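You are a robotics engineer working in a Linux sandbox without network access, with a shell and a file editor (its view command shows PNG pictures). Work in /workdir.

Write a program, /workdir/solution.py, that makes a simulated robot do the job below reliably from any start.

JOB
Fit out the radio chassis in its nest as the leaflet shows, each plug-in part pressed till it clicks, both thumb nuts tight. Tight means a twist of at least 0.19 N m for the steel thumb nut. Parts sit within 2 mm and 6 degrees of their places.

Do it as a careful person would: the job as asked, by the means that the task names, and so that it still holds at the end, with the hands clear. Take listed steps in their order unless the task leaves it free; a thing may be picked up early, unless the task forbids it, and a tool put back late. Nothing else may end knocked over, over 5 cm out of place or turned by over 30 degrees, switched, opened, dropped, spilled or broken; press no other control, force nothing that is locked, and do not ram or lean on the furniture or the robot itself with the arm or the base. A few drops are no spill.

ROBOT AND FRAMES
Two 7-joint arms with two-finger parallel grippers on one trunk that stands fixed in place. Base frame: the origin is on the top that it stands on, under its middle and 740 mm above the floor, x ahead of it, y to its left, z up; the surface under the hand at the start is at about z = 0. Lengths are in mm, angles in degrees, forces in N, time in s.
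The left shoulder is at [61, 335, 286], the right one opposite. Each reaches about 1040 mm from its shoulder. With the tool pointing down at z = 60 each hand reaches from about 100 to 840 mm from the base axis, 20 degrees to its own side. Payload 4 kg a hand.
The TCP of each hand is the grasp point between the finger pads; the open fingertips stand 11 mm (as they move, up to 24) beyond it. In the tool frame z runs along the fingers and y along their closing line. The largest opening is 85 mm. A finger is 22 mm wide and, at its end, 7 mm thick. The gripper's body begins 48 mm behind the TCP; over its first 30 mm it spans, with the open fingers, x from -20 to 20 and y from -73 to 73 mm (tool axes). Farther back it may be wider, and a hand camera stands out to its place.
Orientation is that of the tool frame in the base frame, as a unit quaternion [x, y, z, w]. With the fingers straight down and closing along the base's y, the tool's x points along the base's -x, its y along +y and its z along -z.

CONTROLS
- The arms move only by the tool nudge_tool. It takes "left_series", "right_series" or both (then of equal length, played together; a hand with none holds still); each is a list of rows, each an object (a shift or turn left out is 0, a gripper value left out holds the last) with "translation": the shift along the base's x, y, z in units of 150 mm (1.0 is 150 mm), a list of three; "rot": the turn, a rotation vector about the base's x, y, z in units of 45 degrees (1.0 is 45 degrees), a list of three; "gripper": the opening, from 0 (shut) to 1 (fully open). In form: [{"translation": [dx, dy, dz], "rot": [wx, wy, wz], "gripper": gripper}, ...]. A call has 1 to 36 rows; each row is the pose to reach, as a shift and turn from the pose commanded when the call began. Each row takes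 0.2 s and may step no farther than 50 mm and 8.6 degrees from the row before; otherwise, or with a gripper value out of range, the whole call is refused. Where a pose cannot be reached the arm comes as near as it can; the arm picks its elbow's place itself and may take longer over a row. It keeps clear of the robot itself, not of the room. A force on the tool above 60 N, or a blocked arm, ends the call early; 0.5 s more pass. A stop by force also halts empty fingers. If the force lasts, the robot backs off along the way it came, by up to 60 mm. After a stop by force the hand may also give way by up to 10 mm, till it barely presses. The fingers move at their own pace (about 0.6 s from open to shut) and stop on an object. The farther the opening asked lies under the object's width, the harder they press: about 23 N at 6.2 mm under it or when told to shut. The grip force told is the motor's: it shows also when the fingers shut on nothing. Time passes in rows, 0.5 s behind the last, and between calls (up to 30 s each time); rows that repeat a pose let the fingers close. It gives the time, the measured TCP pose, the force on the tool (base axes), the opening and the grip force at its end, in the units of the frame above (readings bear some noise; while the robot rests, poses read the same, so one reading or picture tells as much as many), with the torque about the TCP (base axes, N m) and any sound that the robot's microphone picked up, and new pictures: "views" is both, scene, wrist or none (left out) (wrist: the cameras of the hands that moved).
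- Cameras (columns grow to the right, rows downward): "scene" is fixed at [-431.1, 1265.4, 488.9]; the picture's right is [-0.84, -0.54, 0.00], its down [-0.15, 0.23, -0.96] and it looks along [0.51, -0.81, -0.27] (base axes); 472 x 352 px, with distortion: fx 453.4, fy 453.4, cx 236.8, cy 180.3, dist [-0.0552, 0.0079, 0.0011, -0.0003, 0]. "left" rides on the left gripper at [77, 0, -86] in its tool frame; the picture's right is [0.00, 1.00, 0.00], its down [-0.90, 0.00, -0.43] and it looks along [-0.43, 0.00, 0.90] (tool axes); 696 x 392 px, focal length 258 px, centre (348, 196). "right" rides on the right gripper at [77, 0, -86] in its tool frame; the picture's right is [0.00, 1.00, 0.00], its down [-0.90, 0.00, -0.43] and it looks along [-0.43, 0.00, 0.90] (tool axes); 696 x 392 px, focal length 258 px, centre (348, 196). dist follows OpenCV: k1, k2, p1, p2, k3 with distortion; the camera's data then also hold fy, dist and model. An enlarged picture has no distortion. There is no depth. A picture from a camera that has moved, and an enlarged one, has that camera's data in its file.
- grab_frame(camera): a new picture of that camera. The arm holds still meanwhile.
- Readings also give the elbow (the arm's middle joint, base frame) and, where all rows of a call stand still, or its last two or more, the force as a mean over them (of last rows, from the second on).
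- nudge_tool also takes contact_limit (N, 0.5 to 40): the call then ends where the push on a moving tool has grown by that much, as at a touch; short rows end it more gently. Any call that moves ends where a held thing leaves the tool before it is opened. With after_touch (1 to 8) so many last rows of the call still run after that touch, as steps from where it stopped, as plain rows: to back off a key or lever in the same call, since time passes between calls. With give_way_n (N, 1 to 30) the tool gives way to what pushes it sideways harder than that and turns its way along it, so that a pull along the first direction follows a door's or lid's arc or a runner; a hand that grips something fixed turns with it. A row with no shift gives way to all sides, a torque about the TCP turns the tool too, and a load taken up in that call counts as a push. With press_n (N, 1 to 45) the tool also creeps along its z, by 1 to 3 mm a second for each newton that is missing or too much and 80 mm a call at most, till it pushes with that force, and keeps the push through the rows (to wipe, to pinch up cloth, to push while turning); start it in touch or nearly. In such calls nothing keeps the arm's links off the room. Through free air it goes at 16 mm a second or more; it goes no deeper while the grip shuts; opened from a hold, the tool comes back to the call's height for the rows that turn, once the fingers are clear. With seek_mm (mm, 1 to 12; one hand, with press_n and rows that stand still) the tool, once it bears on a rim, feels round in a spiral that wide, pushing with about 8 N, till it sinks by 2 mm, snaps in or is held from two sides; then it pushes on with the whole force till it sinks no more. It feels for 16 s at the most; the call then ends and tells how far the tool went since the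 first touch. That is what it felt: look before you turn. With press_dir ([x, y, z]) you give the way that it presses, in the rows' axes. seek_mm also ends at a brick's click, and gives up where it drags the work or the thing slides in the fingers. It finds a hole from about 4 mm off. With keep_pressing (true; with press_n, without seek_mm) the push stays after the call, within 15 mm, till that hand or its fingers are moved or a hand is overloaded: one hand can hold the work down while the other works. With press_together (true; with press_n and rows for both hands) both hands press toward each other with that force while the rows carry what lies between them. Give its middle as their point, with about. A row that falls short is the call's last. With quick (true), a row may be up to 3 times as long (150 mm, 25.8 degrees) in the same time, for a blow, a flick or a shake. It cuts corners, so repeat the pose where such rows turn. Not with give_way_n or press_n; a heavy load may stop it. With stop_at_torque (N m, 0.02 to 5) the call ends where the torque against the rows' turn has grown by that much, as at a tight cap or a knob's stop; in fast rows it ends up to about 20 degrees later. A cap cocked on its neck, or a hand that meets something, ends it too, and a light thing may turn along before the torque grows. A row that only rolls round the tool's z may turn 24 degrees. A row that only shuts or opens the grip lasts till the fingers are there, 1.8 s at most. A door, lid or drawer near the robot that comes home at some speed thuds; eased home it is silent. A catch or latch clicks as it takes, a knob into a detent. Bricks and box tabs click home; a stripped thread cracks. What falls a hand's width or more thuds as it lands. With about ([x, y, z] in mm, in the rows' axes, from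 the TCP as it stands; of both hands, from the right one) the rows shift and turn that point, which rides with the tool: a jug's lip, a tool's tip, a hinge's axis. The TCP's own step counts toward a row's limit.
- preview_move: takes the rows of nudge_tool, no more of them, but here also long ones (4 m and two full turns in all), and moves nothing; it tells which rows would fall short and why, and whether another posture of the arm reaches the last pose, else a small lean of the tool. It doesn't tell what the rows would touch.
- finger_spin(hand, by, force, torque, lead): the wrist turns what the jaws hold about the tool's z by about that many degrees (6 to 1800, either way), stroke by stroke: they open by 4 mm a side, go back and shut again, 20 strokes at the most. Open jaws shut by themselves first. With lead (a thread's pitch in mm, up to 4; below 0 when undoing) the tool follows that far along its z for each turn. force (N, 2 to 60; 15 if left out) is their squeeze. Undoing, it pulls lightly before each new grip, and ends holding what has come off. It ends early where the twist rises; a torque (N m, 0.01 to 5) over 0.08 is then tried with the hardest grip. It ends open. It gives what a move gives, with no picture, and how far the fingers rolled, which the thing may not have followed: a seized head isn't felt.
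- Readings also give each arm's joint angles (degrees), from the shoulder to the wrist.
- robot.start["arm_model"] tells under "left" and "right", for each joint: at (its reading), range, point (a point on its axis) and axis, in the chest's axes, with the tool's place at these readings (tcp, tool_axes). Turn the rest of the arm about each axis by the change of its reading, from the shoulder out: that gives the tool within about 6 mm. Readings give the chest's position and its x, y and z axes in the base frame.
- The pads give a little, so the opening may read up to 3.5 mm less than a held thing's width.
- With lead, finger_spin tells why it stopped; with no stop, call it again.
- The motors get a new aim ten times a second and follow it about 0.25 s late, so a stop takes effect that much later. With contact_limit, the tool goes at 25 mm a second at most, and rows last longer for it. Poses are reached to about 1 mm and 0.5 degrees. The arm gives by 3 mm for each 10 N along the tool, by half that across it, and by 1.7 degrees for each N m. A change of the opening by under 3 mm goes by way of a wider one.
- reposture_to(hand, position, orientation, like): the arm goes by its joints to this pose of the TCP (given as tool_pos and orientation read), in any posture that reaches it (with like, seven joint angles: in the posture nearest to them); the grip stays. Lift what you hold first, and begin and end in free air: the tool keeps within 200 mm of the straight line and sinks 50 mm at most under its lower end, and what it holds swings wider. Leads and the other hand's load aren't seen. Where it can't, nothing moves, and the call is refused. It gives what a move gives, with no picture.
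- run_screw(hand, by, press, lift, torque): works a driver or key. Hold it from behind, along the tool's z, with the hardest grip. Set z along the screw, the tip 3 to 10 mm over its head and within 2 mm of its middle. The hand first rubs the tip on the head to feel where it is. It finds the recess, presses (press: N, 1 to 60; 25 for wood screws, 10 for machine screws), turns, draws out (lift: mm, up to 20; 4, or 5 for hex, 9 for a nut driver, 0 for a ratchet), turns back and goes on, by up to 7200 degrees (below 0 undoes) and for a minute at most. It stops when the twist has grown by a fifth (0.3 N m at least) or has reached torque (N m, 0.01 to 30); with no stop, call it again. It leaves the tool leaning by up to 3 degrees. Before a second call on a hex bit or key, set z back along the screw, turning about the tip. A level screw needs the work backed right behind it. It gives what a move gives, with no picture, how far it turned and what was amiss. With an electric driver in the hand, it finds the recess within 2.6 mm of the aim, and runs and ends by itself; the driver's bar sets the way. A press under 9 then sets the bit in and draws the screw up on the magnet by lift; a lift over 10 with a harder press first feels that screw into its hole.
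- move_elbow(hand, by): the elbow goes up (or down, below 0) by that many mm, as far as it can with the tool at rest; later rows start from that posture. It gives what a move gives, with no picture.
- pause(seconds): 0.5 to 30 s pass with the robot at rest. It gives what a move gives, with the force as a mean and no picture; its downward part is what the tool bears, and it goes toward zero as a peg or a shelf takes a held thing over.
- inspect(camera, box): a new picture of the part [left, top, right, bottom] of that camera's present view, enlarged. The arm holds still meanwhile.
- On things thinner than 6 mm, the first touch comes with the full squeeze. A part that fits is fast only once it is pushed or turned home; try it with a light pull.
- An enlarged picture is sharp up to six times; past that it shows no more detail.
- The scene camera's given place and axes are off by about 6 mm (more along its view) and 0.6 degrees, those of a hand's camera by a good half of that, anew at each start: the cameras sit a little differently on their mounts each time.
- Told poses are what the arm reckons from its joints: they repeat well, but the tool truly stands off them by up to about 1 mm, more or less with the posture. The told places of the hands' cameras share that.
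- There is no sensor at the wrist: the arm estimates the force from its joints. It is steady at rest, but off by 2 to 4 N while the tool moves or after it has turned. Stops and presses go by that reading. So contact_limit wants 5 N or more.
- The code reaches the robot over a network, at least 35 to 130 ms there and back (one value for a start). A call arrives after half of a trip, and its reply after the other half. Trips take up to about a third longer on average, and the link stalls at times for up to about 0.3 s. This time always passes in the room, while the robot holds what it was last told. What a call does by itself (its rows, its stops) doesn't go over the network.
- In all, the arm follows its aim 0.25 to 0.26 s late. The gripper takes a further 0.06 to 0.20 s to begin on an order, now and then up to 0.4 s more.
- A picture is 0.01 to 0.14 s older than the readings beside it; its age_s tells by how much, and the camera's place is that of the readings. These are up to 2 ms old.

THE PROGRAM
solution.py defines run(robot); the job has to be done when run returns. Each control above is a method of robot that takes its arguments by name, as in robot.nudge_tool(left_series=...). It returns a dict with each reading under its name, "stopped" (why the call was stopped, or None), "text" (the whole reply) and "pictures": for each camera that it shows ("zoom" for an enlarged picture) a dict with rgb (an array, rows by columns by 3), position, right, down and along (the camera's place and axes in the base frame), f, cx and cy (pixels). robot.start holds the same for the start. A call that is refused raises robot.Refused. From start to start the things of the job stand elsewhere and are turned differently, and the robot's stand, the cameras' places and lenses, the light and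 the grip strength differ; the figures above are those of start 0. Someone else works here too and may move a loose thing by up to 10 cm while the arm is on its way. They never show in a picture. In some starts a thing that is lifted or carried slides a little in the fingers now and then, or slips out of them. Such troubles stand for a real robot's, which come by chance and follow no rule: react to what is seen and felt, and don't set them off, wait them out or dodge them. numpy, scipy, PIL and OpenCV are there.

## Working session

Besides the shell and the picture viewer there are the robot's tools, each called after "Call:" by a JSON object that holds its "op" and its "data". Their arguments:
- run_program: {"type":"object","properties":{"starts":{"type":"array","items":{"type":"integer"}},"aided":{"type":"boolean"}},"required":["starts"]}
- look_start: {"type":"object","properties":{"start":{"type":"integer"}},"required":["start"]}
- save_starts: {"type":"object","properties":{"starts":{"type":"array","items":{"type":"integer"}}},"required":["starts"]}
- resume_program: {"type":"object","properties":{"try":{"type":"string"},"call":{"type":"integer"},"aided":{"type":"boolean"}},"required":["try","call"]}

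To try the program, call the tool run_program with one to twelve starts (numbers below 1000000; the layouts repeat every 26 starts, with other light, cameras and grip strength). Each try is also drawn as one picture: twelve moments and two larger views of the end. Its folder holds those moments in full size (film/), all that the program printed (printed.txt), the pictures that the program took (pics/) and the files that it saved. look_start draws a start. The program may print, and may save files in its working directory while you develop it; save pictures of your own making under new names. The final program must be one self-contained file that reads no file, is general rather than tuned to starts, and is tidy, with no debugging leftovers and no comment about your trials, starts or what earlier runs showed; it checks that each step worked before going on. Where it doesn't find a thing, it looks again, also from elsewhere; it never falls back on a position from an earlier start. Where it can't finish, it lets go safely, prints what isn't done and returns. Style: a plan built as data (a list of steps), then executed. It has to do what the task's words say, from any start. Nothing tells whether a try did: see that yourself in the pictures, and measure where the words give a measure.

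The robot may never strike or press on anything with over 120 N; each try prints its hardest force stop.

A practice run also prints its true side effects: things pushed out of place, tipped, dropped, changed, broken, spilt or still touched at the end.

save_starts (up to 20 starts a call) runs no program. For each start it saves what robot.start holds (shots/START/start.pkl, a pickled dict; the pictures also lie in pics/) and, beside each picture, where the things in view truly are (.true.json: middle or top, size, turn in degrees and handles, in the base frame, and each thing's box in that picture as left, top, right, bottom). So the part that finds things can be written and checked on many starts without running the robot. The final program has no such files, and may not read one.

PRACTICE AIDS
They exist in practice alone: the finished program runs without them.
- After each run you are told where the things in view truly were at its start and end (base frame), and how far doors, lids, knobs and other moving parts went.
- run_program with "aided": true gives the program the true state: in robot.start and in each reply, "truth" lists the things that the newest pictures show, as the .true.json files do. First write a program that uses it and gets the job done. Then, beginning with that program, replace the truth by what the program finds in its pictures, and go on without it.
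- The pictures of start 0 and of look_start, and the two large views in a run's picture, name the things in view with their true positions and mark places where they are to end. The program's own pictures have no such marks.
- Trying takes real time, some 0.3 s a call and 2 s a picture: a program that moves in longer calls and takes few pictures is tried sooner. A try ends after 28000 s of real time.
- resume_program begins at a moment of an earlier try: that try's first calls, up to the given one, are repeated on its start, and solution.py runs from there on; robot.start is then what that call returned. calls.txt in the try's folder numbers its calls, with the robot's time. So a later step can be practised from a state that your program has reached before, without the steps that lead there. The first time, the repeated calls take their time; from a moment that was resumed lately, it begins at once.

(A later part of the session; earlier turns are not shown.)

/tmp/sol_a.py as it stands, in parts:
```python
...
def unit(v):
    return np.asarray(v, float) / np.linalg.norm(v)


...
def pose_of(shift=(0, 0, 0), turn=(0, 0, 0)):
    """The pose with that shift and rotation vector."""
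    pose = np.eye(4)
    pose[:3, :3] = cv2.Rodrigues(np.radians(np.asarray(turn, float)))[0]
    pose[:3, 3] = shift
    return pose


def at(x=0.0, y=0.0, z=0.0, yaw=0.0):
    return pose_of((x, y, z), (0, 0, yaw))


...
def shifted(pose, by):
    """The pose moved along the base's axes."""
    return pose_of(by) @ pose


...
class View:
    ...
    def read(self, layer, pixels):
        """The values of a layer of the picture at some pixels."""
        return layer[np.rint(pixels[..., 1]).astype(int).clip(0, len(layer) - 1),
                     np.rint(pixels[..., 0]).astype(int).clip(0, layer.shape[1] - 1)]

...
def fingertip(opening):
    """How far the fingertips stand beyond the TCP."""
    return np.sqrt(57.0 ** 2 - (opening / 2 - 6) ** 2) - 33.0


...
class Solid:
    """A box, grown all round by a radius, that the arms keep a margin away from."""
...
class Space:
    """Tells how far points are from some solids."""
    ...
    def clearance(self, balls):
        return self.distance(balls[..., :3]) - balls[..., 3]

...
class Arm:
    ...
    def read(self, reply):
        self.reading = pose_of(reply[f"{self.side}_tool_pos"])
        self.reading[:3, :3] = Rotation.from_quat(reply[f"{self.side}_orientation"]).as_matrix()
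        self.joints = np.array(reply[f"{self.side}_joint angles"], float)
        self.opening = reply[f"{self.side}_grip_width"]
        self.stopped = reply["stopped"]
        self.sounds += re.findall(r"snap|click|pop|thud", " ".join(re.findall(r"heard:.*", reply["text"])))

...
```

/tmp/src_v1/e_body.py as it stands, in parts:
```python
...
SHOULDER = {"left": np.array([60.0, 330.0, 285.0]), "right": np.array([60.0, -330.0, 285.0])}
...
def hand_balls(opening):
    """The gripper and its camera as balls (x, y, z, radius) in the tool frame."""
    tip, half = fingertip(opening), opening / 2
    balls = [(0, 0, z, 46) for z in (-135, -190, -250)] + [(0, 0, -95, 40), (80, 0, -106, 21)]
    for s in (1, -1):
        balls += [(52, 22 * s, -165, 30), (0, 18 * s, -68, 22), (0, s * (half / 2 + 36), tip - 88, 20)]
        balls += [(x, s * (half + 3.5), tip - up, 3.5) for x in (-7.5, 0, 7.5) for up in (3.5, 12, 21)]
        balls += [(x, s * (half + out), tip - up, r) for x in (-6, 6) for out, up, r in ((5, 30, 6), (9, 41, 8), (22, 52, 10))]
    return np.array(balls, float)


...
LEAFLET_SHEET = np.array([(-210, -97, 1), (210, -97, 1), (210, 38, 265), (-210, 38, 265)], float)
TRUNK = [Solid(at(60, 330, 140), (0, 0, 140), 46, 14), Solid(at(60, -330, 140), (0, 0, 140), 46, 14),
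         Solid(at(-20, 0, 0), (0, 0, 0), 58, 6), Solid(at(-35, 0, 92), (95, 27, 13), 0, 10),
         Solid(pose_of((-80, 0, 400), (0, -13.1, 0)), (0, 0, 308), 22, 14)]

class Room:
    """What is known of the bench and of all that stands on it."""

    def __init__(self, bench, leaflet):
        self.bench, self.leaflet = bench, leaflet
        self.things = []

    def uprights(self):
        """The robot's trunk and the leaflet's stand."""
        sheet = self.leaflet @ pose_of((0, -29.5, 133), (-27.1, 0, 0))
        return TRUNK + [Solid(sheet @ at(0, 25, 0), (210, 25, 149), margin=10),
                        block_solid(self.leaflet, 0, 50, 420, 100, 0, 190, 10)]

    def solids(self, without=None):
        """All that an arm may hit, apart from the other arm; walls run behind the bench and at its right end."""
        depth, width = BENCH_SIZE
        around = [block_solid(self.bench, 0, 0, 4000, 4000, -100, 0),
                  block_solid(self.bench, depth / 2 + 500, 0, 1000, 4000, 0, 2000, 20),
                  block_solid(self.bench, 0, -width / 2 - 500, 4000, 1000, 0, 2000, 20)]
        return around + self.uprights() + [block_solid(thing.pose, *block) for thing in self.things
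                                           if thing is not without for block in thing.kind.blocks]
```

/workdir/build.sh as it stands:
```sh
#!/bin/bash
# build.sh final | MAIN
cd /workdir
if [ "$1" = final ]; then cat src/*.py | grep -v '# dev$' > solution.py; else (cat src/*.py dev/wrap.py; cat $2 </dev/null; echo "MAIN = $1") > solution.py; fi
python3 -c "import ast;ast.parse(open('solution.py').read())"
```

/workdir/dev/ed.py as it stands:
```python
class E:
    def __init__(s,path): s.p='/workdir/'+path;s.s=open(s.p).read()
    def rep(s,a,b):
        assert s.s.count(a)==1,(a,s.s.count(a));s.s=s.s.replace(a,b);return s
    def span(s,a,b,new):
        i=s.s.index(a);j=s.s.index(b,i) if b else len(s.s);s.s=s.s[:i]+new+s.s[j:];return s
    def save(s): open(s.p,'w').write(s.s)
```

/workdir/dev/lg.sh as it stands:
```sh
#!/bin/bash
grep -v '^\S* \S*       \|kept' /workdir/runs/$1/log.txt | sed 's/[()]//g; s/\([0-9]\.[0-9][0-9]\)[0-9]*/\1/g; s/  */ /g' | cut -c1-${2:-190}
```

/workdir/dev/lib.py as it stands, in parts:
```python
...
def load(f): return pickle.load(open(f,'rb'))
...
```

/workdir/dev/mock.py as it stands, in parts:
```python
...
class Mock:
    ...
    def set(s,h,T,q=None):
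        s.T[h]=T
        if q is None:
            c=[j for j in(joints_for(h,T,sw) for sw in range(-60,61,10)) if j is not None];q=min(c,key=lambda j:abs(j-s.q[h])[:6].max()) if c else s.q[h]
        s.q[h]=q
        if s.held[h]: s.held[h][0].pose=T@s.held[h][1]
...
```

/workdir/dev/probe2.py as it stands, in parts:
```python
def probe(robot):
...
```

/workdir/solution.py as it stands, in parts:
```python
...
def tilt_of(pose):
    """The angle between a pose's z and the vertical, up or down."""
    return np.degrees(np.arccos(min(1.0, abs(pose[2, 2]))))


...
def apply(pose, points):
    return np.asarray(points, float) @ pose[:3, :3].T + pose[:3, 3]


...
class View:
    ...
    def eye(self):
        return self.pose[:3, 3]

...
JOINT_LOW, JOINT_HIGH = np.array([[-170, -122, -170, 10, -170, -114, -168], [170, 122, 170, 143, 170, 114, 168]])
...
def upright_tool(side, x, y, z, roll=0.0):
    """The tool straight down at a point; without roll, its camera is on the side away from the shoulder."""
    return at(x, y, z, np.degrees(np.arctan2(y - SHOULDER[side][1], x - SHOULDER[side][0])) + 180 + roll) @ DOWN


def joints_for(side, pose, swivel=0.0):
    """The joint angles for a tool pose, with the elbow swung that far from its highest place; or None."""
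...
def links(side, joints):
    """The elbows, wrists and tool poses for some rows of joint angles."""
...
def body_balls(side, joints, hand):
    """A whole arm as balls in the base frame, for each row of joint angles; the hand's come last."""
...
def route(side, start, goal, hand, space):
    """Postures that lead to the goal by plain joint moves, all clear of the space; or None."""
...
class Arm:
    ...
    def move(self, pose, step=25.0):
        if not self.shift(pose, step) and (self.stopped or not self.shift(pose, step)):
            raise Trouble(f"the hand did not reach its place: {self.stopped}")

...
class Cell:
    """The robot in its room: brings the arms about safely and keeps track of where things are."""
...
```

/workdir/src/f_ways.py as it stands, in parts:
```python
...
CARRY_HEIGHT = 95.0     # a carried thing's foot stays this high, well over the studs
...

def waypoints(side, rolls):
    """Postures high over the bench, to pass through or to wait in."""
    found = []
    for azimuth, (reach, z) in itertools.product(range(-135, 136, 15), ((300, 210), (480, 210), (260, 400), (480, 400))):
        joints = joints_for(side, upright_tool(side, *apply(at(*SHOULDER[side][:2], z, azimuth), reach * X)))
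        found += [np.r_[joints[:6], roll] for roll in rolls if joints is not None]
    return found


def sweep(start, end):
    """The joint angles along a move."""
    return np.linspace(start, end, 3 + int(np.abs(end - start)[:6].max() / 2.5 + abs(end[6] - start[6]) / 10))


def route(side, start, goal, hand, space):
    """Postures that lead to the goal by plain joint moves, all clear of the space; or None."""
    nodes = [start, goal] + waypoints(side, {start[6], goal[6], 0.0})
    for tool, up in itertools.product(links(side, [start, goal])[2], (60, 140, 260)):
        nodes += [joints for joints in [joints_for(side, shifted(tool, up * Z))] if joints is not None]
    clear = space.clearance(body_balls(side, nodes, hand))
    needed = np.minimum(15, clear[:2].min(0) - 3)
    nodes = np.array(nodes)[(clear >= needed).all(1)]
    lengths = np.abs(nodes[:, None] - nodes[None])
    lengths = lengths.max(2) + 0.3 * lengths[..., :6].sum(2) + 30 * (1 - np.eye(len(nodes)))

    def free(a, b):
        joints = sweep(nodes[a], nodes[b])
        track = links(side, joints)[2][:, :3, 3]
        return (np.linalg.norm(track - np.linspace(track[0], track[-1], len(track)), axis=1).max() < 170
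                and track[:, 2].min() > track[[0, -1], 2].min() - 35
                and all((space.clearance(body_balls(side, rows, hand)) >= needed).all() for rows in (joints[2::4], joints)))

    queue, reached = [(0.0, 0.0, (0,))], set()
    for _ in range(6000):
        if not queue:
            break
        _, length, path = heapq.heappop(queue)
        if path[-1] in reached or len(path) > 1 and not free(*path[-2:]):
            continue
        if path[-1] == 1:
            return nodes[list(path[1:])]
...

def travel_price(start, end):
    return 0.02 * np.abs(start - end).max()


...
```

```bash
cd /workdir && cat > dev/p3.py <<'EOF'
import sys,glob,collections
exec(open('/tmp/sol_a.py').read())
from scipy.optimize import least_squares
S=pickle.load(open('/tmp/probe_S.pkl','rb'))
rows=[]
for side,T,op,why,short,q,G in S:
    if 'joint' in why: continue
    g=unit((G[-2]-G[-1])[:3,3]);B=shifted(T,short*g)
    k=np.argmin([np.linalg.norm(B[:2,3]-c) for c in((60,330),(60,-330),(-30,0))])
    own=k<2 and (k==0)==(side=='left')
    rows.append((B,op,'free' if why=='free' else 'other' if 'other' in why else 'body',k,own))
def hb(opening,p):
    tip, half = fingertip(opening), opening / 2
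    balls = [(0, 0, z, p['r%d'%i]) for i,z in enumerate((-95,-135, -190, -250,-310))] + [(p['cx'], 0, p['cz'], p['cr'])]
    for s in (1, -1):
        balls += [(p['vx'], p['vy'] * s, p['vz'], p['vr']), (0, 18 * s, -68, 22), (0, s * (half / 2 + 36), tip - 88, p['kr'])]
        balls += [(x, s * (half + 3.5), tip - up, 3.5) for x in (-7.5, 7.5) for up in (3.5, 21)]
        balls += [(x, s * (half + out), tip - up, r) for x in (-6, 6) for out, up, r in ((9, 41, 8), (22, 52, 10))]
    return np.array(balls, float)
P=dict(r0=44,r1=46,r2=46,r3=46,r4=46,cx=80,cz=-106,cr=21,vx=52,vy=22,vz=-165,vr=30,kr=20,col=58,colh=150,sh=70,shlo=200,shhi=290,mx=-80,lean=14,mr=25,mlo=100,fr=60,fh=40,fx=0)
def trunk(p):
    c=np.cos(np.radians(p['lean']))
    return [Solid(at(60,y,0),(0,0,p['colh']),p['col']) for y in(330,-330)]+[Solid(at(60,y,(p['shlo']+p['shhi'])/2),(0,0,(p['shhi']-p['shlo'])/2),p['sh']) for y in(330,-330)]+[
      Solid(pose_of((p['mx'],0,400),(0,-p['lean'],0)),(0,0,(400-p['mlo'])/c),p['mr']),Solid(at(p['fx'],0,0),(0,0,p['fh']),p['fr'])]
Bs=np.array([r[0] for r in rows]);ops=np.array([r[1] for r in rows]);typ=np.array([r[2] for r in rows]);K=np.array([r[3] for r in rows]);own=np.array([r[4] for r in rows])
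def clear(p,full=False):
    out=np.zeros(len(rows));who=np.zeros((len(rows),2),int);T=trunk(p)
    for op in set(ops):
        m=ops==op;h=hb(op,p);b=np.concatenate([h[:,:3]@Bs[m][:,:3,:3].transpose(0,2,1)+Bs[m][:,None,:3,3],np.broadcast_to(h[:,3:],(m.sum(),len(h),1))],2)
        if full:
            c=np.stack([Space([s]).clearance(b) for s in T],1).reshape(m.sum(),-1);who[m]=np.c_[np.unravel_index(c.argmin(1),(len(T),len(h)))];out[m]=c.min(1)
        else: out[m]=Space(T).clearance(b).min(1)
    return (out,who) if full else out
names=list(P);x0=np.array([P[n] for n in names],float)
def res(x):
    c=clear(dict(zip(names,x)));return np.r_[np.where(typ=='free',np.minimum(c,0),c),(x-x0)*.15]
if __name__=='__main__':
    x=least_squares(res,x0,loss='soft_l1',f_scale=2,max_nfev=40).x;p=dict(zip(names,x));print({k:round(float(v),1) for k,v in p.items()})
    c,who=clear(p,True)
    for t in('body','other','free'):
        for i in range(6):
            for o in (0,1):
                v=c[(typ==t)&(who[:,0]==i)&(own==o)]
                if len(v): print(t,i,'own' if o else '',len(v),np.percentile(v,[0,5,25,50,75,95,100]).round())
    for j in range(len(hb(40,p))):
        v=c[(typ!='free')&(who[:,1]==j)]
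        if len(v)>15: print(j,hb(40,p)[j].round(),len(v),np.percentile(v,[0,5,25,50,75,95,100]).round())
EOF
python3 dev/p3.py
```

```text
{'r0': 53.8, 'r1': 49.9, 'r2': 36.3, 'r3': 33.1, 'r4': 43.8, 'cx': 75.8, 'cz': -104.0, 'cr': 21.4, 'vx': 59.6, 'vy': 32.6, 'vz': -143.7, 'vr': 14.2, 'kr': 19.8, 'col': 55.0, 'colh': 176.6, 'sh': 58.6, 'shlo': 227.3, 'shhi': 282.2, 'mx': -78.6, 'lean': 14.9, 'mr': 20.8, 'mlo': 100.0, 'fr': 54.6, 'fh': 34.8, 'fx': 0.2}
body 0  116 [-13.  -5.  -2.  -0.   1.   3.   4.]
body 0 own 27 [-4. -2.  0.  3.  6. 22. 32.]
body 1  77 [-10.  -5.  -3.  -2.   4.   6.   7.]
body 1 own 11 [-3. -2. -0.  1.  4. 21. 32.]
body 2  14 [-5. -3. -2.  0.  3.  7.  7.]
body 2 own 199 [-11.  -8.  -6.  -3.   1.   6.  16.]
body 3  4 [-5. -5. -4. -3.  1.  8. 10.]
body 3 own 148 [-10.  -8.  -6.  -4.  -2.   2.  11.]
body 4  1001 [-18.  -8.  -1.   0.   2.   6.  22.]
body 4 own 21 [-11. -11. -10.  -8.   4.   8.   9.]
body 5  194 [ -8.  -4.  -2.   1.   2.   5. 105.]
other 0  20 [-6. -5. -2.  1.  7. 17. 20.]
other 1  10 [-1. -1.  0.  3.  8. 11. 12.]
other 2  176 [-14.  -8.  -1.   3.   9.  16.  29.]
other 3  178 [-13.  -6.   0.   8.  12.  23.  35.]
free 2  1 [21. 21. 21. 21. 21. 21. 21.]
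free 3 own 9 [ 9. 11. 13. 17. 22. 24. 24.]
free 4  416 [-12.  -3.   8.  20.  33.  69.  83.]
free 4 own 2 [17. 18. 20. 22. 24. 26. 26.]
free 5  329 [-12.  -2.   4.  10.  30.  69.  84.]
0 [  0.   0. -95.  54.] 194 [-18.  -9.  -3.   1.   2.  12.  24.]
1 [   0.    0. -135.   50.] 54 [-10.  -7.  -2.   1.   3.  11.  18.]
3 [   0.    0. -250.   33.] 16 [-2. -2. -1.  0.  5. 14. 14.]
4 [   0.    0. -310.   44.] 259 [-14. -11.  -8.   1.   6.  12.  29.]
5 [  76.    0. -104.   21.] 406 [-11.  -7.  -2.   0.   2.  10.  16.]
6 [  60.   33. -144.   14.] 85 [-4. -3. -2. -1.  1.  9. 13.]
8 [  0.  46. -66.  20.] 196 [-9. -6. -4.  1.  4. 12. 35.]
9 [-8. 24. 19.  4.] 170 [-8. -6. -3. -0.  2. 13. 23.]
11 [ 8. 24. 19.  4.] 89 [-7. -6. -4.  0.  5.  9. 14.]
14 [ -6.  42. -30.  10.] 97 [-8. -4. -1.  0.  1.  4. 26.]
16 [  6.  42. -30.  10.] 79 [-8. -8. -1.  1.  2.  6. 32.]
17 [  60.  -33. -144.   14.] 100 [ -8.  -2.  -1.   0.   2.  13. 105.]
19 [  0. -46. -66.  20.] 212 [-8. -6. -3. -0.  1.  5. 32.]
20 [ -8. -24.  19.   4.] 49 [-4. -3. -1.  1.  2.  6. 12.]
22 [  8. -24.  19.   4.] 61 [-13.  -5.  -3.   0.   1.   3.   7.]
25 [ -6. -42. -30.  10.] 74 [-5. -4. -1.  0.  1.  3.  3.]
27 [  6. -42. -30.  10.] 45 [-8. -8. -3. -1.  2.  7. 11.]
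```

```bash
cd /workdir && python3 - <<'EOF'
import sys; sys.path.insert(0,'dev')
from ed import E
e=E('src/e_body.py')
e.rep("balls = [(0, 0, z, 46) for z in (-135, -190, -250)] + [(0, 0, -95, 40), (80, 0, -106, 21)]",
      "balls = [(0, 0, -95, 50), (0, 0, -135, 48), (0, 0, -190, 45), (0, 0, -250, 45), (79, 0, -105, 21)]")
e.rep("(52, 22 * s, -165, 30)","(54, 25 * s, -158, 27)")
e.span("TRUNK = [","\n\nclass Room",'''TRUNK = [solid for x, y, _ in SHOULDER.values()
         for solid in (Solid(at(x, y, 85), (0, 0, 85), 46, 16), Solid(at(x, y, 255), (0, 0, 30), 56, 16))]
TRUNK += [Solid(at(0, 0, 0), (0, 0, 36), 50, 7), Solid(at(-5, 0, 97), (75, 28, 10), 0, 7), Solid(at(-78, 0, 102), (14, 14, 0), 20, 6),
          Solid(pose_of((-81, 0, 400), (0, -15, 0)), (0, 0, 308), 16, 14)]      # the arms' bases, and a mast on its foot
''')
e.save()
EOF
./build.sh plain_run; cp solution.py /tmp/sol_b.py
cat > dev/r1.py <<'EOF'
import sys,os
os.environ.setdefault('SRC','/tmp/sol_b.py')
exec(open('/workdir/dev/mock.py').read().split("if __name__=='__main__'")[0])
import collections
note=lambda *a:None
C=collections.Counter();cases=[]
for st in (0,1,2,14):
    D=pickle.load(open(f'/workdir/runs/026_start{st}/probe.pkl','rb'));m=Mock(st);cell=Cell(m);q={h:a.joints for h,a in cell.arms.items()}
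    for d in D:
        if d[0]=='line': q={d[1]:d[3],('left' if d[1]=='right' else 'right'):d[6]};continue
        if 'free way' in d[4]: cases.append((st,cell.room.bench,cell.room.leaflet,dict(q),d[1],d[2],d[3]))
pickle.dump(cases,open('/workdir/dev/route_cases.pkl','wb'))
for st,B,L,q,side,T,j in cases:
    room=Room(B,L);sp=Space(room.solids());t=time.time();h=hand_balls(40)
    w=route(side,q[side],j,h,sp);C[w is not None]+=1
    if w is None: print(st,side,T[:3,3].round(),round(tilt_of(T)),j.round(),'from',q[side].round(),round(time.time()-t,1))
print(C)
EOF
python3 dev/r1.py | cut -c1-200 | tail -50
```

```text
0 right [-188.  153.  320.] 38 [136.  20.  -0.  92.  42.  59. -35.] from [16. 24.  2. 59. -1. 97. 11.] 0.5
1 right [-106. -209.  200.] 8 [-116.  -15.   75.  131.   23.   61.  160.] from [  0.  22. -37.  92.  13.  71. 141.] 0.3
1 right [   3. -129.  200.] 32 [139.  12.  -0. 127.  24.  68.  25.] from [  0.  22. -37.  92.  13.  71. 141.] 0.5
1 left [-106. -112.  135.] 37 [ 139.   53.   25.   72.    8.   82. -157.] from [-45.  24.  -0.  60.   0.  97. 100.] 0.7
1 right [-166. -129.  200.] 24 [114.   4.  -0. 131. -34.  46. 159.] from [102.  38.   1.  58.   8. 114. -92.] 0.5
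1 left [-94. 149. 135.] 6 [131.  12.   0. 132.   1.  42.  39.] from [ 99.  41.  -0.  82.   6.  71. -60.] 0.9
1 left [-242.  106.  135.] 36 [120.  19.   0. 141.  87. -29. -74.] from [-44.  24.   1.  59.  -0.  97.  41.] 0.6
1 right [-225.   -1.  135.] 5 [ 159.   33.   36.  103.  -17.   51. -155.] from [ 86.  34.  -1.  93.   0.  51. 135.] 0.4
1 right [-152.  148.  135.] 32 [153.  34.  36. 113.  14.  15. -35.] from [ 86.  34.  -1.  93.   0.  51. 135.] 0.4
1 left [-183.   69.  135.] 12 [143.  20.   0. 121.  20.  39.  10.] from [ 95.  43.  -1.  52. -26. 110. -58.] 0.8
1 right [-219.  -61.  200.] 1 [136.  18.  -0. 106.   1.  57. -88.] from [ 83.   6.  -5.  99.   8.  67. 124.] 0.4
1 right [-140. -101.  135.] 16 [148.  15.  -0. 131.  28.  37.  92.] from [  72.    6.   -5.   99.  -13.   69. -149.] 0.5
1 right [-115. -112.  320.] 12 [ 138.    3.   -0.  103.    8.   83. -158.] from [  72.    6.   -5.   99.  -13.   69. -149.] 0.4
1 right [-143.  -93.  135.] 38 [ 136.   32.  -38.  126.   56.   69. -102.] from [  99.   23.   -1.   99.    0.   49. -128.] 0.5
1 left [-101. -135.  200.] 14 [ 154.   55.   78.   83.  -40.   80. -115.] from [137.  27.  -1. 108.   3.  57. -90.] 1.8
1 right [-218.  -14.  135.] 32 [142.  45.  -0.  80.  15.  83. 135.] from [ 62.  28.  -2. 111. -29.  52. -23.] 0.5
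1 right [-238.  -24.  320.] 10 [136.   9.  -0.  95.   3.  66.  93.] from [ 15.  28.   0.  88.  -0.  64. -70.] 0.4
1 right [-113. -137.  320.] 5 [-127.  -26.   64.  109.   26.   88.  147.] from [ 15.  28.   0.  88.  -0.  64. -70.] 0.4
1 right [-171.  -79.  135.] 39 [ 148.   42.   -0.   93.   17.   81. -120.] from [ 15.  28.   0.  88.  -0.  64. -70.] 0.5
2 left [-192.  -63.  200.] 6 [158.  42.  60.  86. -32.  77. 117.] from [135.   6.   2. 141.  18.  38. -86.] 0.7
2 right [-140.  103.  135.] 13 [ 150.   61.   73.   81.  -47.   88. -113.] from [ 80.  17.   0. 125.   1.  27. -28.] 0.6
2 left [-191.   71.  135.] 3 [135.  19.   0. 120.   2.  38. 108.] from [ 88.  45. -31.  84.   3.  66.  75.] 1.2
2 right [-143.   73.  200.] 34 [137.  57.  48.  57. -23. 110. 159.] from [ 87.  33.   2.  92.   6.  87. 130.] 0.6
2 left [-127.  113.  135.] 35 [145.  34.   0. 106.  14.  72. -74.] from [-26.  24.  -1. 131.  10.  61.  75.] 1.0
2 right [-136.  -89.  135.] 11 [133.  11.  -0. 135.  10.  24.   9.] from [  0.  24.   1.  60.  -0.  97. 100.] 0.9
2 left [-175. -125.  135.] 19 [147.  40.  31.  91.  -0.  51.  87.] from [-106.   28.   -0.   88.    0.   64.   22.] 0.8
2 left [-76. 173. 320.] 19 [136.   1.   0. 106.   3.  91.   4.] from [-106.   28.   -0.   88.    0.   64.   22.] 0.7
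2 left [-212.  118.  200.] 8 [ 86.  19. -63. 117.  14.  50. 162.] from [-106.   28.   -0.   88.    0.   64.   22.] 0.6
2 right [-137.  125.  320.] 31 [151.  45.  53.  58.  -5.  98.  96.] from [ -1.  24.  -1.  59.   0.  97. 100.] 0.8
2 right [-137.  -80.  200.] 28 [148.  21.  -0. 109.  22.  70. -66.] from [ -1.  24.  -1.  59.   0.  97. 100.] 1.2
2 right [-168.  100.  135.] 16 [143.  53.  51.  74. -32.  84. -66.] from [ 90.  26.  -6. 128.  14.  63. 144.] 0.7
2 right [-131.   96.  200.] 23 [145.  50.  52.  70. -20.  92. -87.] from [130.  -7.  -4.  96.  -0.  92. 101.] 0.9
2 right [-158.  129.  200.] 11 [161.  53.  80.  87. -46.  75.   8.] from [130.  -7.  -4.  96.  -0.  92. 101.] 0.8
2 right [ 96.  37. 200.] 38 [101.  37.  -0.  88.  20.  88.  27.] from [130.  -7.  -4.  96.  -0.  92. 101.] 0.8
2 right [-43. 182. 135.] 29 [ 96.  62. -22.  45.  19. 105. 133.] from [130.  -7.  -4.  96.  -0.  92. 101.] 0.7
2 right [-169.   94.  135.] 5 [154.  46.  58.  93. -37.  64.  16.] from [130.  -7.  -4.  96.  -0.  92. 101.] 0.8
2 left [-185.  -67.  135.] 40 [147.  36.   0. 106.  51.  54. -92.] from [ 72.  35.   2.  98. -32.  56. -58.] 1.2
2 right [ -8. 126. 135.] 35 [ 147.   53.   52.   90.   -6.   62. -103.] from [102.  -6.   1. 120. -31.  81. 112.] 0.4
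2 left [-209.  -51.  135.] 13 [156.  58.  77.  92. -62.  90.  46.] from [ 66.  23.  -2. 124. -12.  58. -28.] 0.8
2 right [ 41. 177. 135.] 39 [152.  63.  72.  96. -26.  49. 107.] from [ -0.  24.   0.  59.   0.  97. 100.] 0.7
2 left [  15. -118.  135.] 37 [149.  64.  71.  86. -24.  72. -34.] from [ 80.  15.  -1. 136.  -3.  53. -97.] 0.7
2 left [-160.   33.  200.] 33 [153.  20.   0. 114.  38.  60. -72.] from [-73.  28.   3.  88.  -2.  64. -95.] 0.9
2 left [-64. 138. 200.] 12 [136.   3.   0. 127.  12.  58. -31.] from [-45.  24.   1.  60.  -0.  97.  65.] 1.0
2 right [-242.  -40.  320.] 9 [ 136.   22.   -0.   77.   -0.   90. -107.] from [  2.  -8.   2.  96.   0.  91. -86.] 0.6
14 left [-183.   -9.  135.] 14 [136.  28.   0. 107.  19.  49.  37.] from [ 64.  76.  -2.  12. -28.  96.  57.] 0.9
14 left [-144. -125.  135.] 35 [139.  55.  24.  65.   6.  86.  94.] from [ 80.  34. -36.  92.  -4.  50.  22.] 1.0
14 right [-184.   25.  200.] 9 [162.  41.  62.  90. -31.  78. -13.] from [-61.  28.  -1.  88.   1.  64. -25.] 0.9
14 right [-148.  107.  135.] 12 [154.  48.  56.  90. -30.  63. -73.] from [   7.   21.    0.  133.  -17.   57. -136.] 0.9
14 left [-200.  -87.  135.] 29 [140.  55.  24.  61.  -4.  92. -18.] from [ 29.  -7.  -1.  96.  -0.  91. 100.] 0.9
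Counter({False: 68, True: 51})
```

```bash
cd /workdir && python3 - <<'EOF'
import sys; sys.path.insert(0,'dev')
from ed import E
e=E('src/f_ways.py')
e.span("def waypoints(","def travel_price",'''def waypoints(side, rolls):
    """Postures high over the bench, to pass through or to wait in."""
    found = []
    for azimuth, (reach, z) in itertools.product(range(-165, 166, 15), ((180, 230), (300, 210), (480, 210), (260, 400), (480, 400))):
        joints = joints_for(side, upright_tool(side, *apply(at(*SHOULDER[side][:2], z, azimuth), reach * X)))
        found += [np.r_[joints[:6], roll] for roll in rolls if joints is not None]
    return found


def sweep(start, end):
    """The joint angles along a move."""
    return np.linspace(start, end, 3 + int(np.abs(end - start)[:6].max() / 2.5 + abs(end[6] - start[6]) / 10))


def route(side, start, goal, hand, space):
    """Postures that lead to the goal by plain joint moves, all clear of the space; or None."""
    nodes = [start, goal] + waypoints(side, {start[6], goal[6], 0.0})
    for tool, up in itertools.product(links(side, [start, goal])[2], (60, 140, 260)):
        nodes += [joints for joints in [joints_for(side, shifted(tool, up * Z))] if joints is not None]
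    clear = space.clearance(body_balls(side, nodes, hand))
    needed = np.minimum(15, clear[:2].min(0) - 3)

    def free(a, b):
        joints = sweep(a, b)
        track = links(side, joints)[2][:, :3, 3]
        return (np.linalg.norm(track - np.linspace(track[0], track[-1], len(track)), axis=1).max() < 170
                and track[:, 2].min() > max(track[[0, -1], 2].min() - 35, lowest)
                and all((space.clearance(body_balls(side, rows, hand)) >= needed).all() for rows in (joints[::-4], joints)))

    lowest = min(links(side, [start, goal])[2][:, 2, 3].min(), CARRY_HEIGHT + 30) - 12
    nodes = np.array(nodes)[(clear >= needed).all(1)]
    way = shortest_way(nodes, free)
    if way is None and (found := explore(nodes, free)):
        way = shortest_way(np.vstack([nodes[:2], found]), free)
    return way


def shortest_way(nodes, free):
    """The way from the first of some postures to the second, through any of the others; or None."""
    lengths = np.abs(nodes[:, None] - nodes[None])
    lengths = lengths.max(2) + 0.3 * lengths[..., :6].sum(2) + 30 * (1 - np.eye(len(nodes)))
    queue, reached = [(0.0, 0.0, (0,))], set()
    for _ in range(4000):
        if not queue:
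            break
        _, length, path = heapq.heappop(queue)
        if path[-1] in reached or len(path) > 1 and not free(*nodes[list(path[-2:])]):
            continue
        if path[-1] == 1:
            return nodes[list(path[1:])]
        reached.add(path[-1])
        for k in set(range(len(nodes))) - reached:
            heapq.heappush(queue, (length + lengths[path[-1], k] + lengths[k, 1], length + lengths[path[-1], k], path + (k,)))
    return None


def explore(nodes, free):
    """Grows random trees from the first two of some postures toward the others; gives a chain that joins them, or None."""
    chance, trees = np.random.default_rng(0), ([[nodes[0]]], [[nodes[1]]])

    def grow(tree, target):
        chain = tree[np.abs(np.array([chain[-1] for chain in tree]) - target).dot([1, 1, 1, 1, 0.5, 0.5, 0.2]).argmin()]
        for joints in np.linspace(chain[-1], target, 2 + int(np.abs(target - chain[-1]).max() / 15))[1:]:
            if not free(chain[-1], joints):
                return None
            chain = chain + [joints]
            tree.append(chain)
        return chain

    for _ in range(1500):
        small, large = sorted(trees, key=len)
        middle = nodes[chance.integers(len(nodes))] if chance.random() < 0.5 else small[chance.integers(len(small))][-1]
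        count = len(small)
        grow(small, np.clip(middle + chance.normal(0, 30, 7), JOINT_LOW + 3, JOINT_HIGH - 3))
        if len(small) > count and (chain := grow(large, small[-1][-1])):
            return chain + small[-1]
    return None


''')
e.save()
EOF
./build.sh plain_run; cp solution.py /tmp/sol_b.py
cat > dev/r2.py <<'EOF'
import sys,os
os.environ.setdefault('SRC','/tmp/sol_b.py')
exec(open('/workdir/dev/mock.py').read().split("if __name__=='__main__'")[0])
import collections
note=lambda *a:None
C=collections.Counter();cases=pickle.load(open('/workdir/dev/route_cases.pkl','rb'));TT=[]
ex=explore;used=[0]
def explore(*a): used[0]+=1;return ex(*a)
for st,B,L,q,side,T,j in cases:
    room=Room(B,L);sp=Space(room.solids());t=time.time();h=hand_balls(40);used[0]=0
    if sp.clearance(body_balls(side,j,h)).min()<0: C['bad goal']+=1;continue
    w=route(side,q[side],j,h,sp);C[w is not None,used[0]]+=1;TT.append(time.time()-t)
    if w is None or used[0]: print(st,side,T[:3,3].round(),round(tilt_of(T)),j.round(),'from',q[side].round(),round(time.time()-t,1),w is not None and len(w))
print(C,np.percentile(TT,[50,90,100]))
EOF
python3 dev/r2.py | cut -c1-200 | tail -30
```

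```text
0 right [-228.   98.  135.] 26 [156.  32.  38. 115. -43.  18. -36.] from [  1.  23.   2.  60.  -1.  97. -20.] 1.2 4
0 right [-218.   96.  200.] 1 [ 155.   43.   59.   83.  -37.   75. -152.] from [ 82.  50. -56.  87.  32.  65. 135.] 1.4 4
0 right [-176.   68.  135.] 36 [138.  48.  -0.  78.  27.  81. -79.] from [  73.   18.    2.  121.   -3.   41. -160.] 1.2 3
0 right [-236.   55.  135.] 12 [150.  42.  29.  84. -11.  66. 108.] from [  86.   27.   -0.  106.    1.   43. -102.] 1.2 3
0 right [-142. -102.  320.] 36 [-162.  -40.   35.  132.   42.   52. -134.] from [16. 24.  2. 59. -1. 97. 11.] 1.9 5
0 right [-188.  153.  320.] 38 [136.  20.  -0.  92.  42.  59. -35.] from [16. 24.  2. 59. -1. 97. 11.] 1.2 4
1 right [-106. -209.  200.] 8 [-116.  -15.   75.  131.   23.   61.  160.] from [  0.  22. -37.  92.  13.  71. 141.] 1.8 5
1 right [   3. -129.  200.] 32 [139.  12.  -0. 127.  24.  68.  25.] from [  0.  22. -37.  92.  13.  71. 141.] 1.3 5
1 right [-166. -129.  200.] 24 [114.   4.  -0. 131. -34.  46. 159.] from [102.  38.   1.  58.   8. 114. -92.] 1.2 3
1 left [-242.  106.  135.] 36 [120.  19.   0. 141.  87. -29. -74.] from [-44.  24.   1.  59.  -0.  97.  41.] 0.5 3
1 right [-225.   -1.  135.] 5 [ 159.   33.   36.  103.  -17.   51. -155.] from [ 86.  34.  -1.  93.   0.  51. 135.] 1.3 3
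1 right [-152.  148.  135.] 32 [153.  34.  36. 113.  14.  15. -35.] from [ 86.  34.  -1.  93.   0.  51. 135.] 1.1 4
1 right [-219.  -61.  200.] 1 [136.  18.  -0. 106.   1.  57. -88.] from [ 83.   6.  -5.  99.   8.  67. 124.] 1.1 3
1 right [-140. -101.  135.] 16 [148.  15.  -0. 131.  28.  37.  92.] from [  72.    6.   -5.   99.  -13.   69. -149.] 1.1 4
1 right [-115. -112.  320.] 12 [ 138.    3.   -0.  103.    8.   83. -158.] from [  72.    6.   -5.   99.  -13.   69. -149.] 1.2 3
1 right [-143.  -93.  135.] 38 [ 136.   32.  -38.  126.   56.   69. -102.] from [  99.   23.   -1.   99.    0.   49. -128.] 2.2 4
1 right [-218.  -14.  135.] 32 [142.  45.  -0.  80.  15.  83. 135.] from [ 62.  28.  -2. 111. -29.  52. -23.] 2.2 4
1 right [-238.  -24.  320.] 10 [136.   9.  -0.  95.   3.  66.  93.] from [ 15.  28.   0.  88.  -0.  64. -70.] 1.7 3
1 right [-113. -137.  320.] 5 [-127.  -26.   64.  109.   26.   88.  147.] from [ 15.  28.   0.  88.  -0.  64. -70.] 3.7 4
1 right [-171.  -79.  135.] 39 [ 148.   42.   -0.   93.   17.   81. -120.] from [ 15.  28.   0.  88.  -0.  64. -70.] 1.9 3
2 right [-140.  103.  135.] 13 [ 150.   61.   73.   81.  -47.   88. -113.] from [ 80.  17.   0. 125.   1.  27. -28.] 2.2 4
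2 right [-136.  -89.  135.] 11 [133.  11.  -0. 135.  10.  24.   9.] from [  0.  24.   1.  60.  -0.  97. 100.] 2.1 4
2 left [-175. -125.  135.] 19 [147.  40.  31.  91.  -0.  51.  87.] from [-106.   28.   -0.   88.    0.   64.   22.] 1.3 6
2 left [-76. 173. 320.] 19 [136.   1.   0. 106.   3.  91.   4.] from [-106.   28.   -0.   88.    0.   64.   22.] 1.2 4
2 left [-212.  118.  200.] 8 [ 86.  19. -63. 117.  14.  50. 162.] from [-106.   28.   -0.   88.    0.   64.   22.] 1.1 4
2 right [-137.  125.  320.] 31 [151.  45.  53.  58.  -5.  98.  96.] from [ -1.  24.  -1.  59.   0.  97. 100.] 2.3 5
2 right [ 41. 177. 135.] 39 [152.  63.  72.  96. -26.  49. 107.] from [ -0.  24.   0.  59.   0.  97. 100.] 2.0 5
2 right [-242.  -40.  320.] 9 [ 136.   22.   -0.   77.   -0.   90. -107.] from [  2.  -8.   2.  96.   0.  91. -86.] 2.1 4
14 right [-184.   25.  200.] 9 [162.  41.  62.  90. -31.  78. -13.] from [-61.  28.  -1.  88.   1.  64. -25.] 0.9 5
Counter({(True, 0): 82, (True, 1): 37}) [0.5  1.9  3.73]
```

```bash
cd /workdir && for s in 106 108 113 120; do echo == $s; grep -E "spun|seated steel|TROUBLE.*nut" runs/025_start$s/log.txt | sed 's/"right joints.*\]"//; s/"left joints.*\]"//' | cut -c1-250 | tail -14; done
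```

```text
== 106
[912 #468] spun [ 0.97 -0.01  4.28] ['fingers rolled: 930.0', 'strokes: 6']
[912 #469] seated steel thumb nut 3.65096882574214 0.7828250130062695 ['snap']
[984 #471] spun [ 0.44 -0.26  3.27] ['fingers rolled: 890.0', 'strokes: 6']
[984 #472] seated steel thumb nut 1.1587885662502444 0.8572819818808609 ['snap']
[1025 #474] spun [ 1.18 -0.9   3.91] ['fingers rolled: 322.0', 'strokes: 4', 'stopped: the twist at the wrist rose to the torque asked for']
[1025 #475] seated steel thumb nut -0.1939117104707364 0.8862504907131421 ['snap']
[1038 #477] spun [0.11 0.13 1.64] ['fingers rolled: 2.0', 'strokes: 2', 'stopped: the twist at the wrist rose to the torque asked for']
[1122 #495] spun [-0.19 -0.17  3.97] ['fingers rolled: 800.0', 'strokes: 5']
[1122 #496] seated steel thumb nut 3.72942218090693 0.838258529160016 ['snap']
[1195 #498] spun [-0.54 -0.24  4.32] ['fingers rolled: 900.0', 'strokes: 6']
[1195 #499] seated steel thumb nut 1.3250351246888172 0.8343284448927721 ['snap']
[1248 #501] spun [-0.48  0.28  1.99] ['fingers rolled: 475.0', 'strokes: 5', 'stopped: the twist at the wrist rose to the torque asked for']
[1248 #502] seated steel thumb nut 0.17983667769667022 0.887631115573321 ['snap']
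[1261 #504] spun [-0.16  0.08  2.02] ['fingers rolled: 2.0', 'strokes: 2', 'stopped: the twist at the wrist rose to the torque asked for']
== 108
[2024 #1057] spun [-0.84  0.02  9.27] ['fingers rolled: 464.0', 'strokes: 5', 'stopped: it turns too hard, or the strokes slip, at about 0.04 N m']
[2024 #1058] seated steel thumb nut 1.9914152969122583 0.8348886072970639 ['snap']
[2067 #1060] spun [0.07 0.9  8.52] ['fingers rolled: 354.0', 'strokes: 4', 'stopped: the grip shut on nothing']
[2067 #1061] seated steel thumb nut -0.8924510927918874 0.5769925033916278 ['snap']
[2122 #1074] spun [-0.58  0.63  2.76] ['fingers rolled: 415.0', 'strokes: 5', 'stopped: the twist at the wrist rose to the torque asked for']
[2122 #1075] seated steel thumb nut -0.431313928537854 0.9127873177620027 ['snap']
[2135 #1077] spun [-0.45  0.7   2.4 ] ['fingers rolled: 2.0', 'strokes: 2', 'stopped: the twist at the wrist rose to the torque asked for']
[2256 #1115] spun [ 0.46 -0.18  4.38] ['fingers rolled: 870.0', 'strokes: 6']
[2256 #1116] seated steel thumb nut 3.7184676447837575 0.7753381932240895 ['snap']
[2328 #1118] spun [ 0.53 -0.14  4.64] ['fingers rolled: 900.0', 'strokes: 6']
[2328 #1119] seated steel thumb nut 1.413282031036701 0.7395617479503171 ['snap']
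[2381 #1121] spun [0.12 0.05 3.1 ] ['fingers rolled: 399.0', 'strokes: 5', 'stopped: the twist at the wrist rose to the torque asked for']
[2381 #1122] seated steel thumb nut 0.16321650045775016 0.7850548327631308 ['snap']
[2400 #1124] spun [ 0.22 -0.61  2.53] ['fingers rolled: 120.0', 'strokes: 3']
== 113
[1758 #901] spun [ 0.24 -1.08  8.41] ['fingers rolled: 652.0', 'strokes: 6', 'stopped: the grip shut on nothing']
[1758 #902] seated steel thumb nut 8.512738510952623 0.6518611610769959 ['snap']
[1762 #904] spun [0.33 0.46 8.2 ] ['fingers rolled: 0.0', 'strokes: 0', 'stopped: the jaws are shut, and hold nothing']
[1762 #905] seated steel thumb nut 0.06733077613699834 0.46882243863168693 ['snap']
[1803 #918] spun [-0.22 -0.16  2.5 ] ['fingers rolled: 145.0', 'strokes: 4', 'stopped: the twist at the wrist rose to the torque asked for']
[1803 #919] seated steel thumb nut -0.11984714284060516 0.9158435797042234 ['snap']
[1816 #921] spun [-0.17  0.15  2.76] ['fingers rolled: 2.0', 'strokes: 2', 'stopped: the twist at the wrist rose to the torque asked for']
[1936 #959] spun [0.38 0.15 5.6 ] ['fingers rolled: 870.0', 'strokes: 6']
[1936 #960] seated steel thumb nut 4.006845772437472 0.7482144782019109 ['snap']
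[2009 #962] spun [ 0.16 -0.65  3.5 ] ['fingers rolled: 900.0', 'strokes: 6']
[2009 #963] seated steel thumb nut 1.4799249872971103 0.7757269422529519 ['snap']
[2060 #965] spun [0.4  0.73 3.57] ['fingers rolled: 399.0', 'strokes: 5', 'stopped: the twist at the wrist rose to the torque asked for']
[2060 #966] seated steel thumb nut 0.025672948463608236 0.7725030112500718 ['snap']
[2073 #968] spun [0.2  0.27 2.51] ['fingers rolled: 11.0', 'strokes: 2', 'stopped: the twist at the wrist rose to the torque asked for']
== 120
[1242 #589] spun [ 0.65 -0.76  8.25] ['fingers rolled: 142.0', 'strokes: 2', 'stopped: the grip shut on nothing']
[1242 #590] seated steel thumb nut 0.6122976328056637 0.49290245609962335 ['snap']
[1297 #603] spun [0.25 0.7  3.24] ['fingers rolled: 365.0', 'strokes: 5', 'stopped: the twist at the wrist rose to the torque asked for']
[1297 #604] seated steel thumb nut -0.3716182187205206 0.8796925252830304 ['snap']
[1310 #606] spun [0.29 0.44 2.32] ['fingers rolled: 2.0', 'strokes: 2', 'stopped: the twist at the wrist rose to the torque asked for']
[1398 #624] spun [-1.04 -1.5   5.31] ['fingers rolled: 920.0', 'strokes: 6']
[1398 #625] seated steel thumb nut 3.495489973316573 0.8034199176767628 ['snap']
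[1467 #627] spun [-1.47 -1.06  8.1 ] ['fingers rolled: 604.0', 'strokes: 5', 'stopped: the grip shut on nothing']
[1467 #628] seated steel thumb nut 0.7692849325623783 0.5111507890878743 ['snap']
[1547 #641] spun [-1.62 -0.29  6.58] ['fingers rolled: 650.0', 'strokes: 6', 'stopped: the grip shut on nothing']
[1547 #642] seated steel thumb nut 0.44515662715141247 0.5169344214603552 ['snap']
[1572 #655] spun [-1.07 -0.38  2.38] ['fingers rolled: 1.0', 'strokes: 2', 'stopped: the twist at the wrist rose to the torque asked for']
[1572 #656] seated steel thumb nut 0.07828486264121892 0.8522193726633766 ['snap']
[1586 #658] spun [-0.2  -1.33  2.26] ['fingers rolled: 22.0', 'strokes: 2', 'stopped: the twist at the wrist rose to the torque asked for']
```

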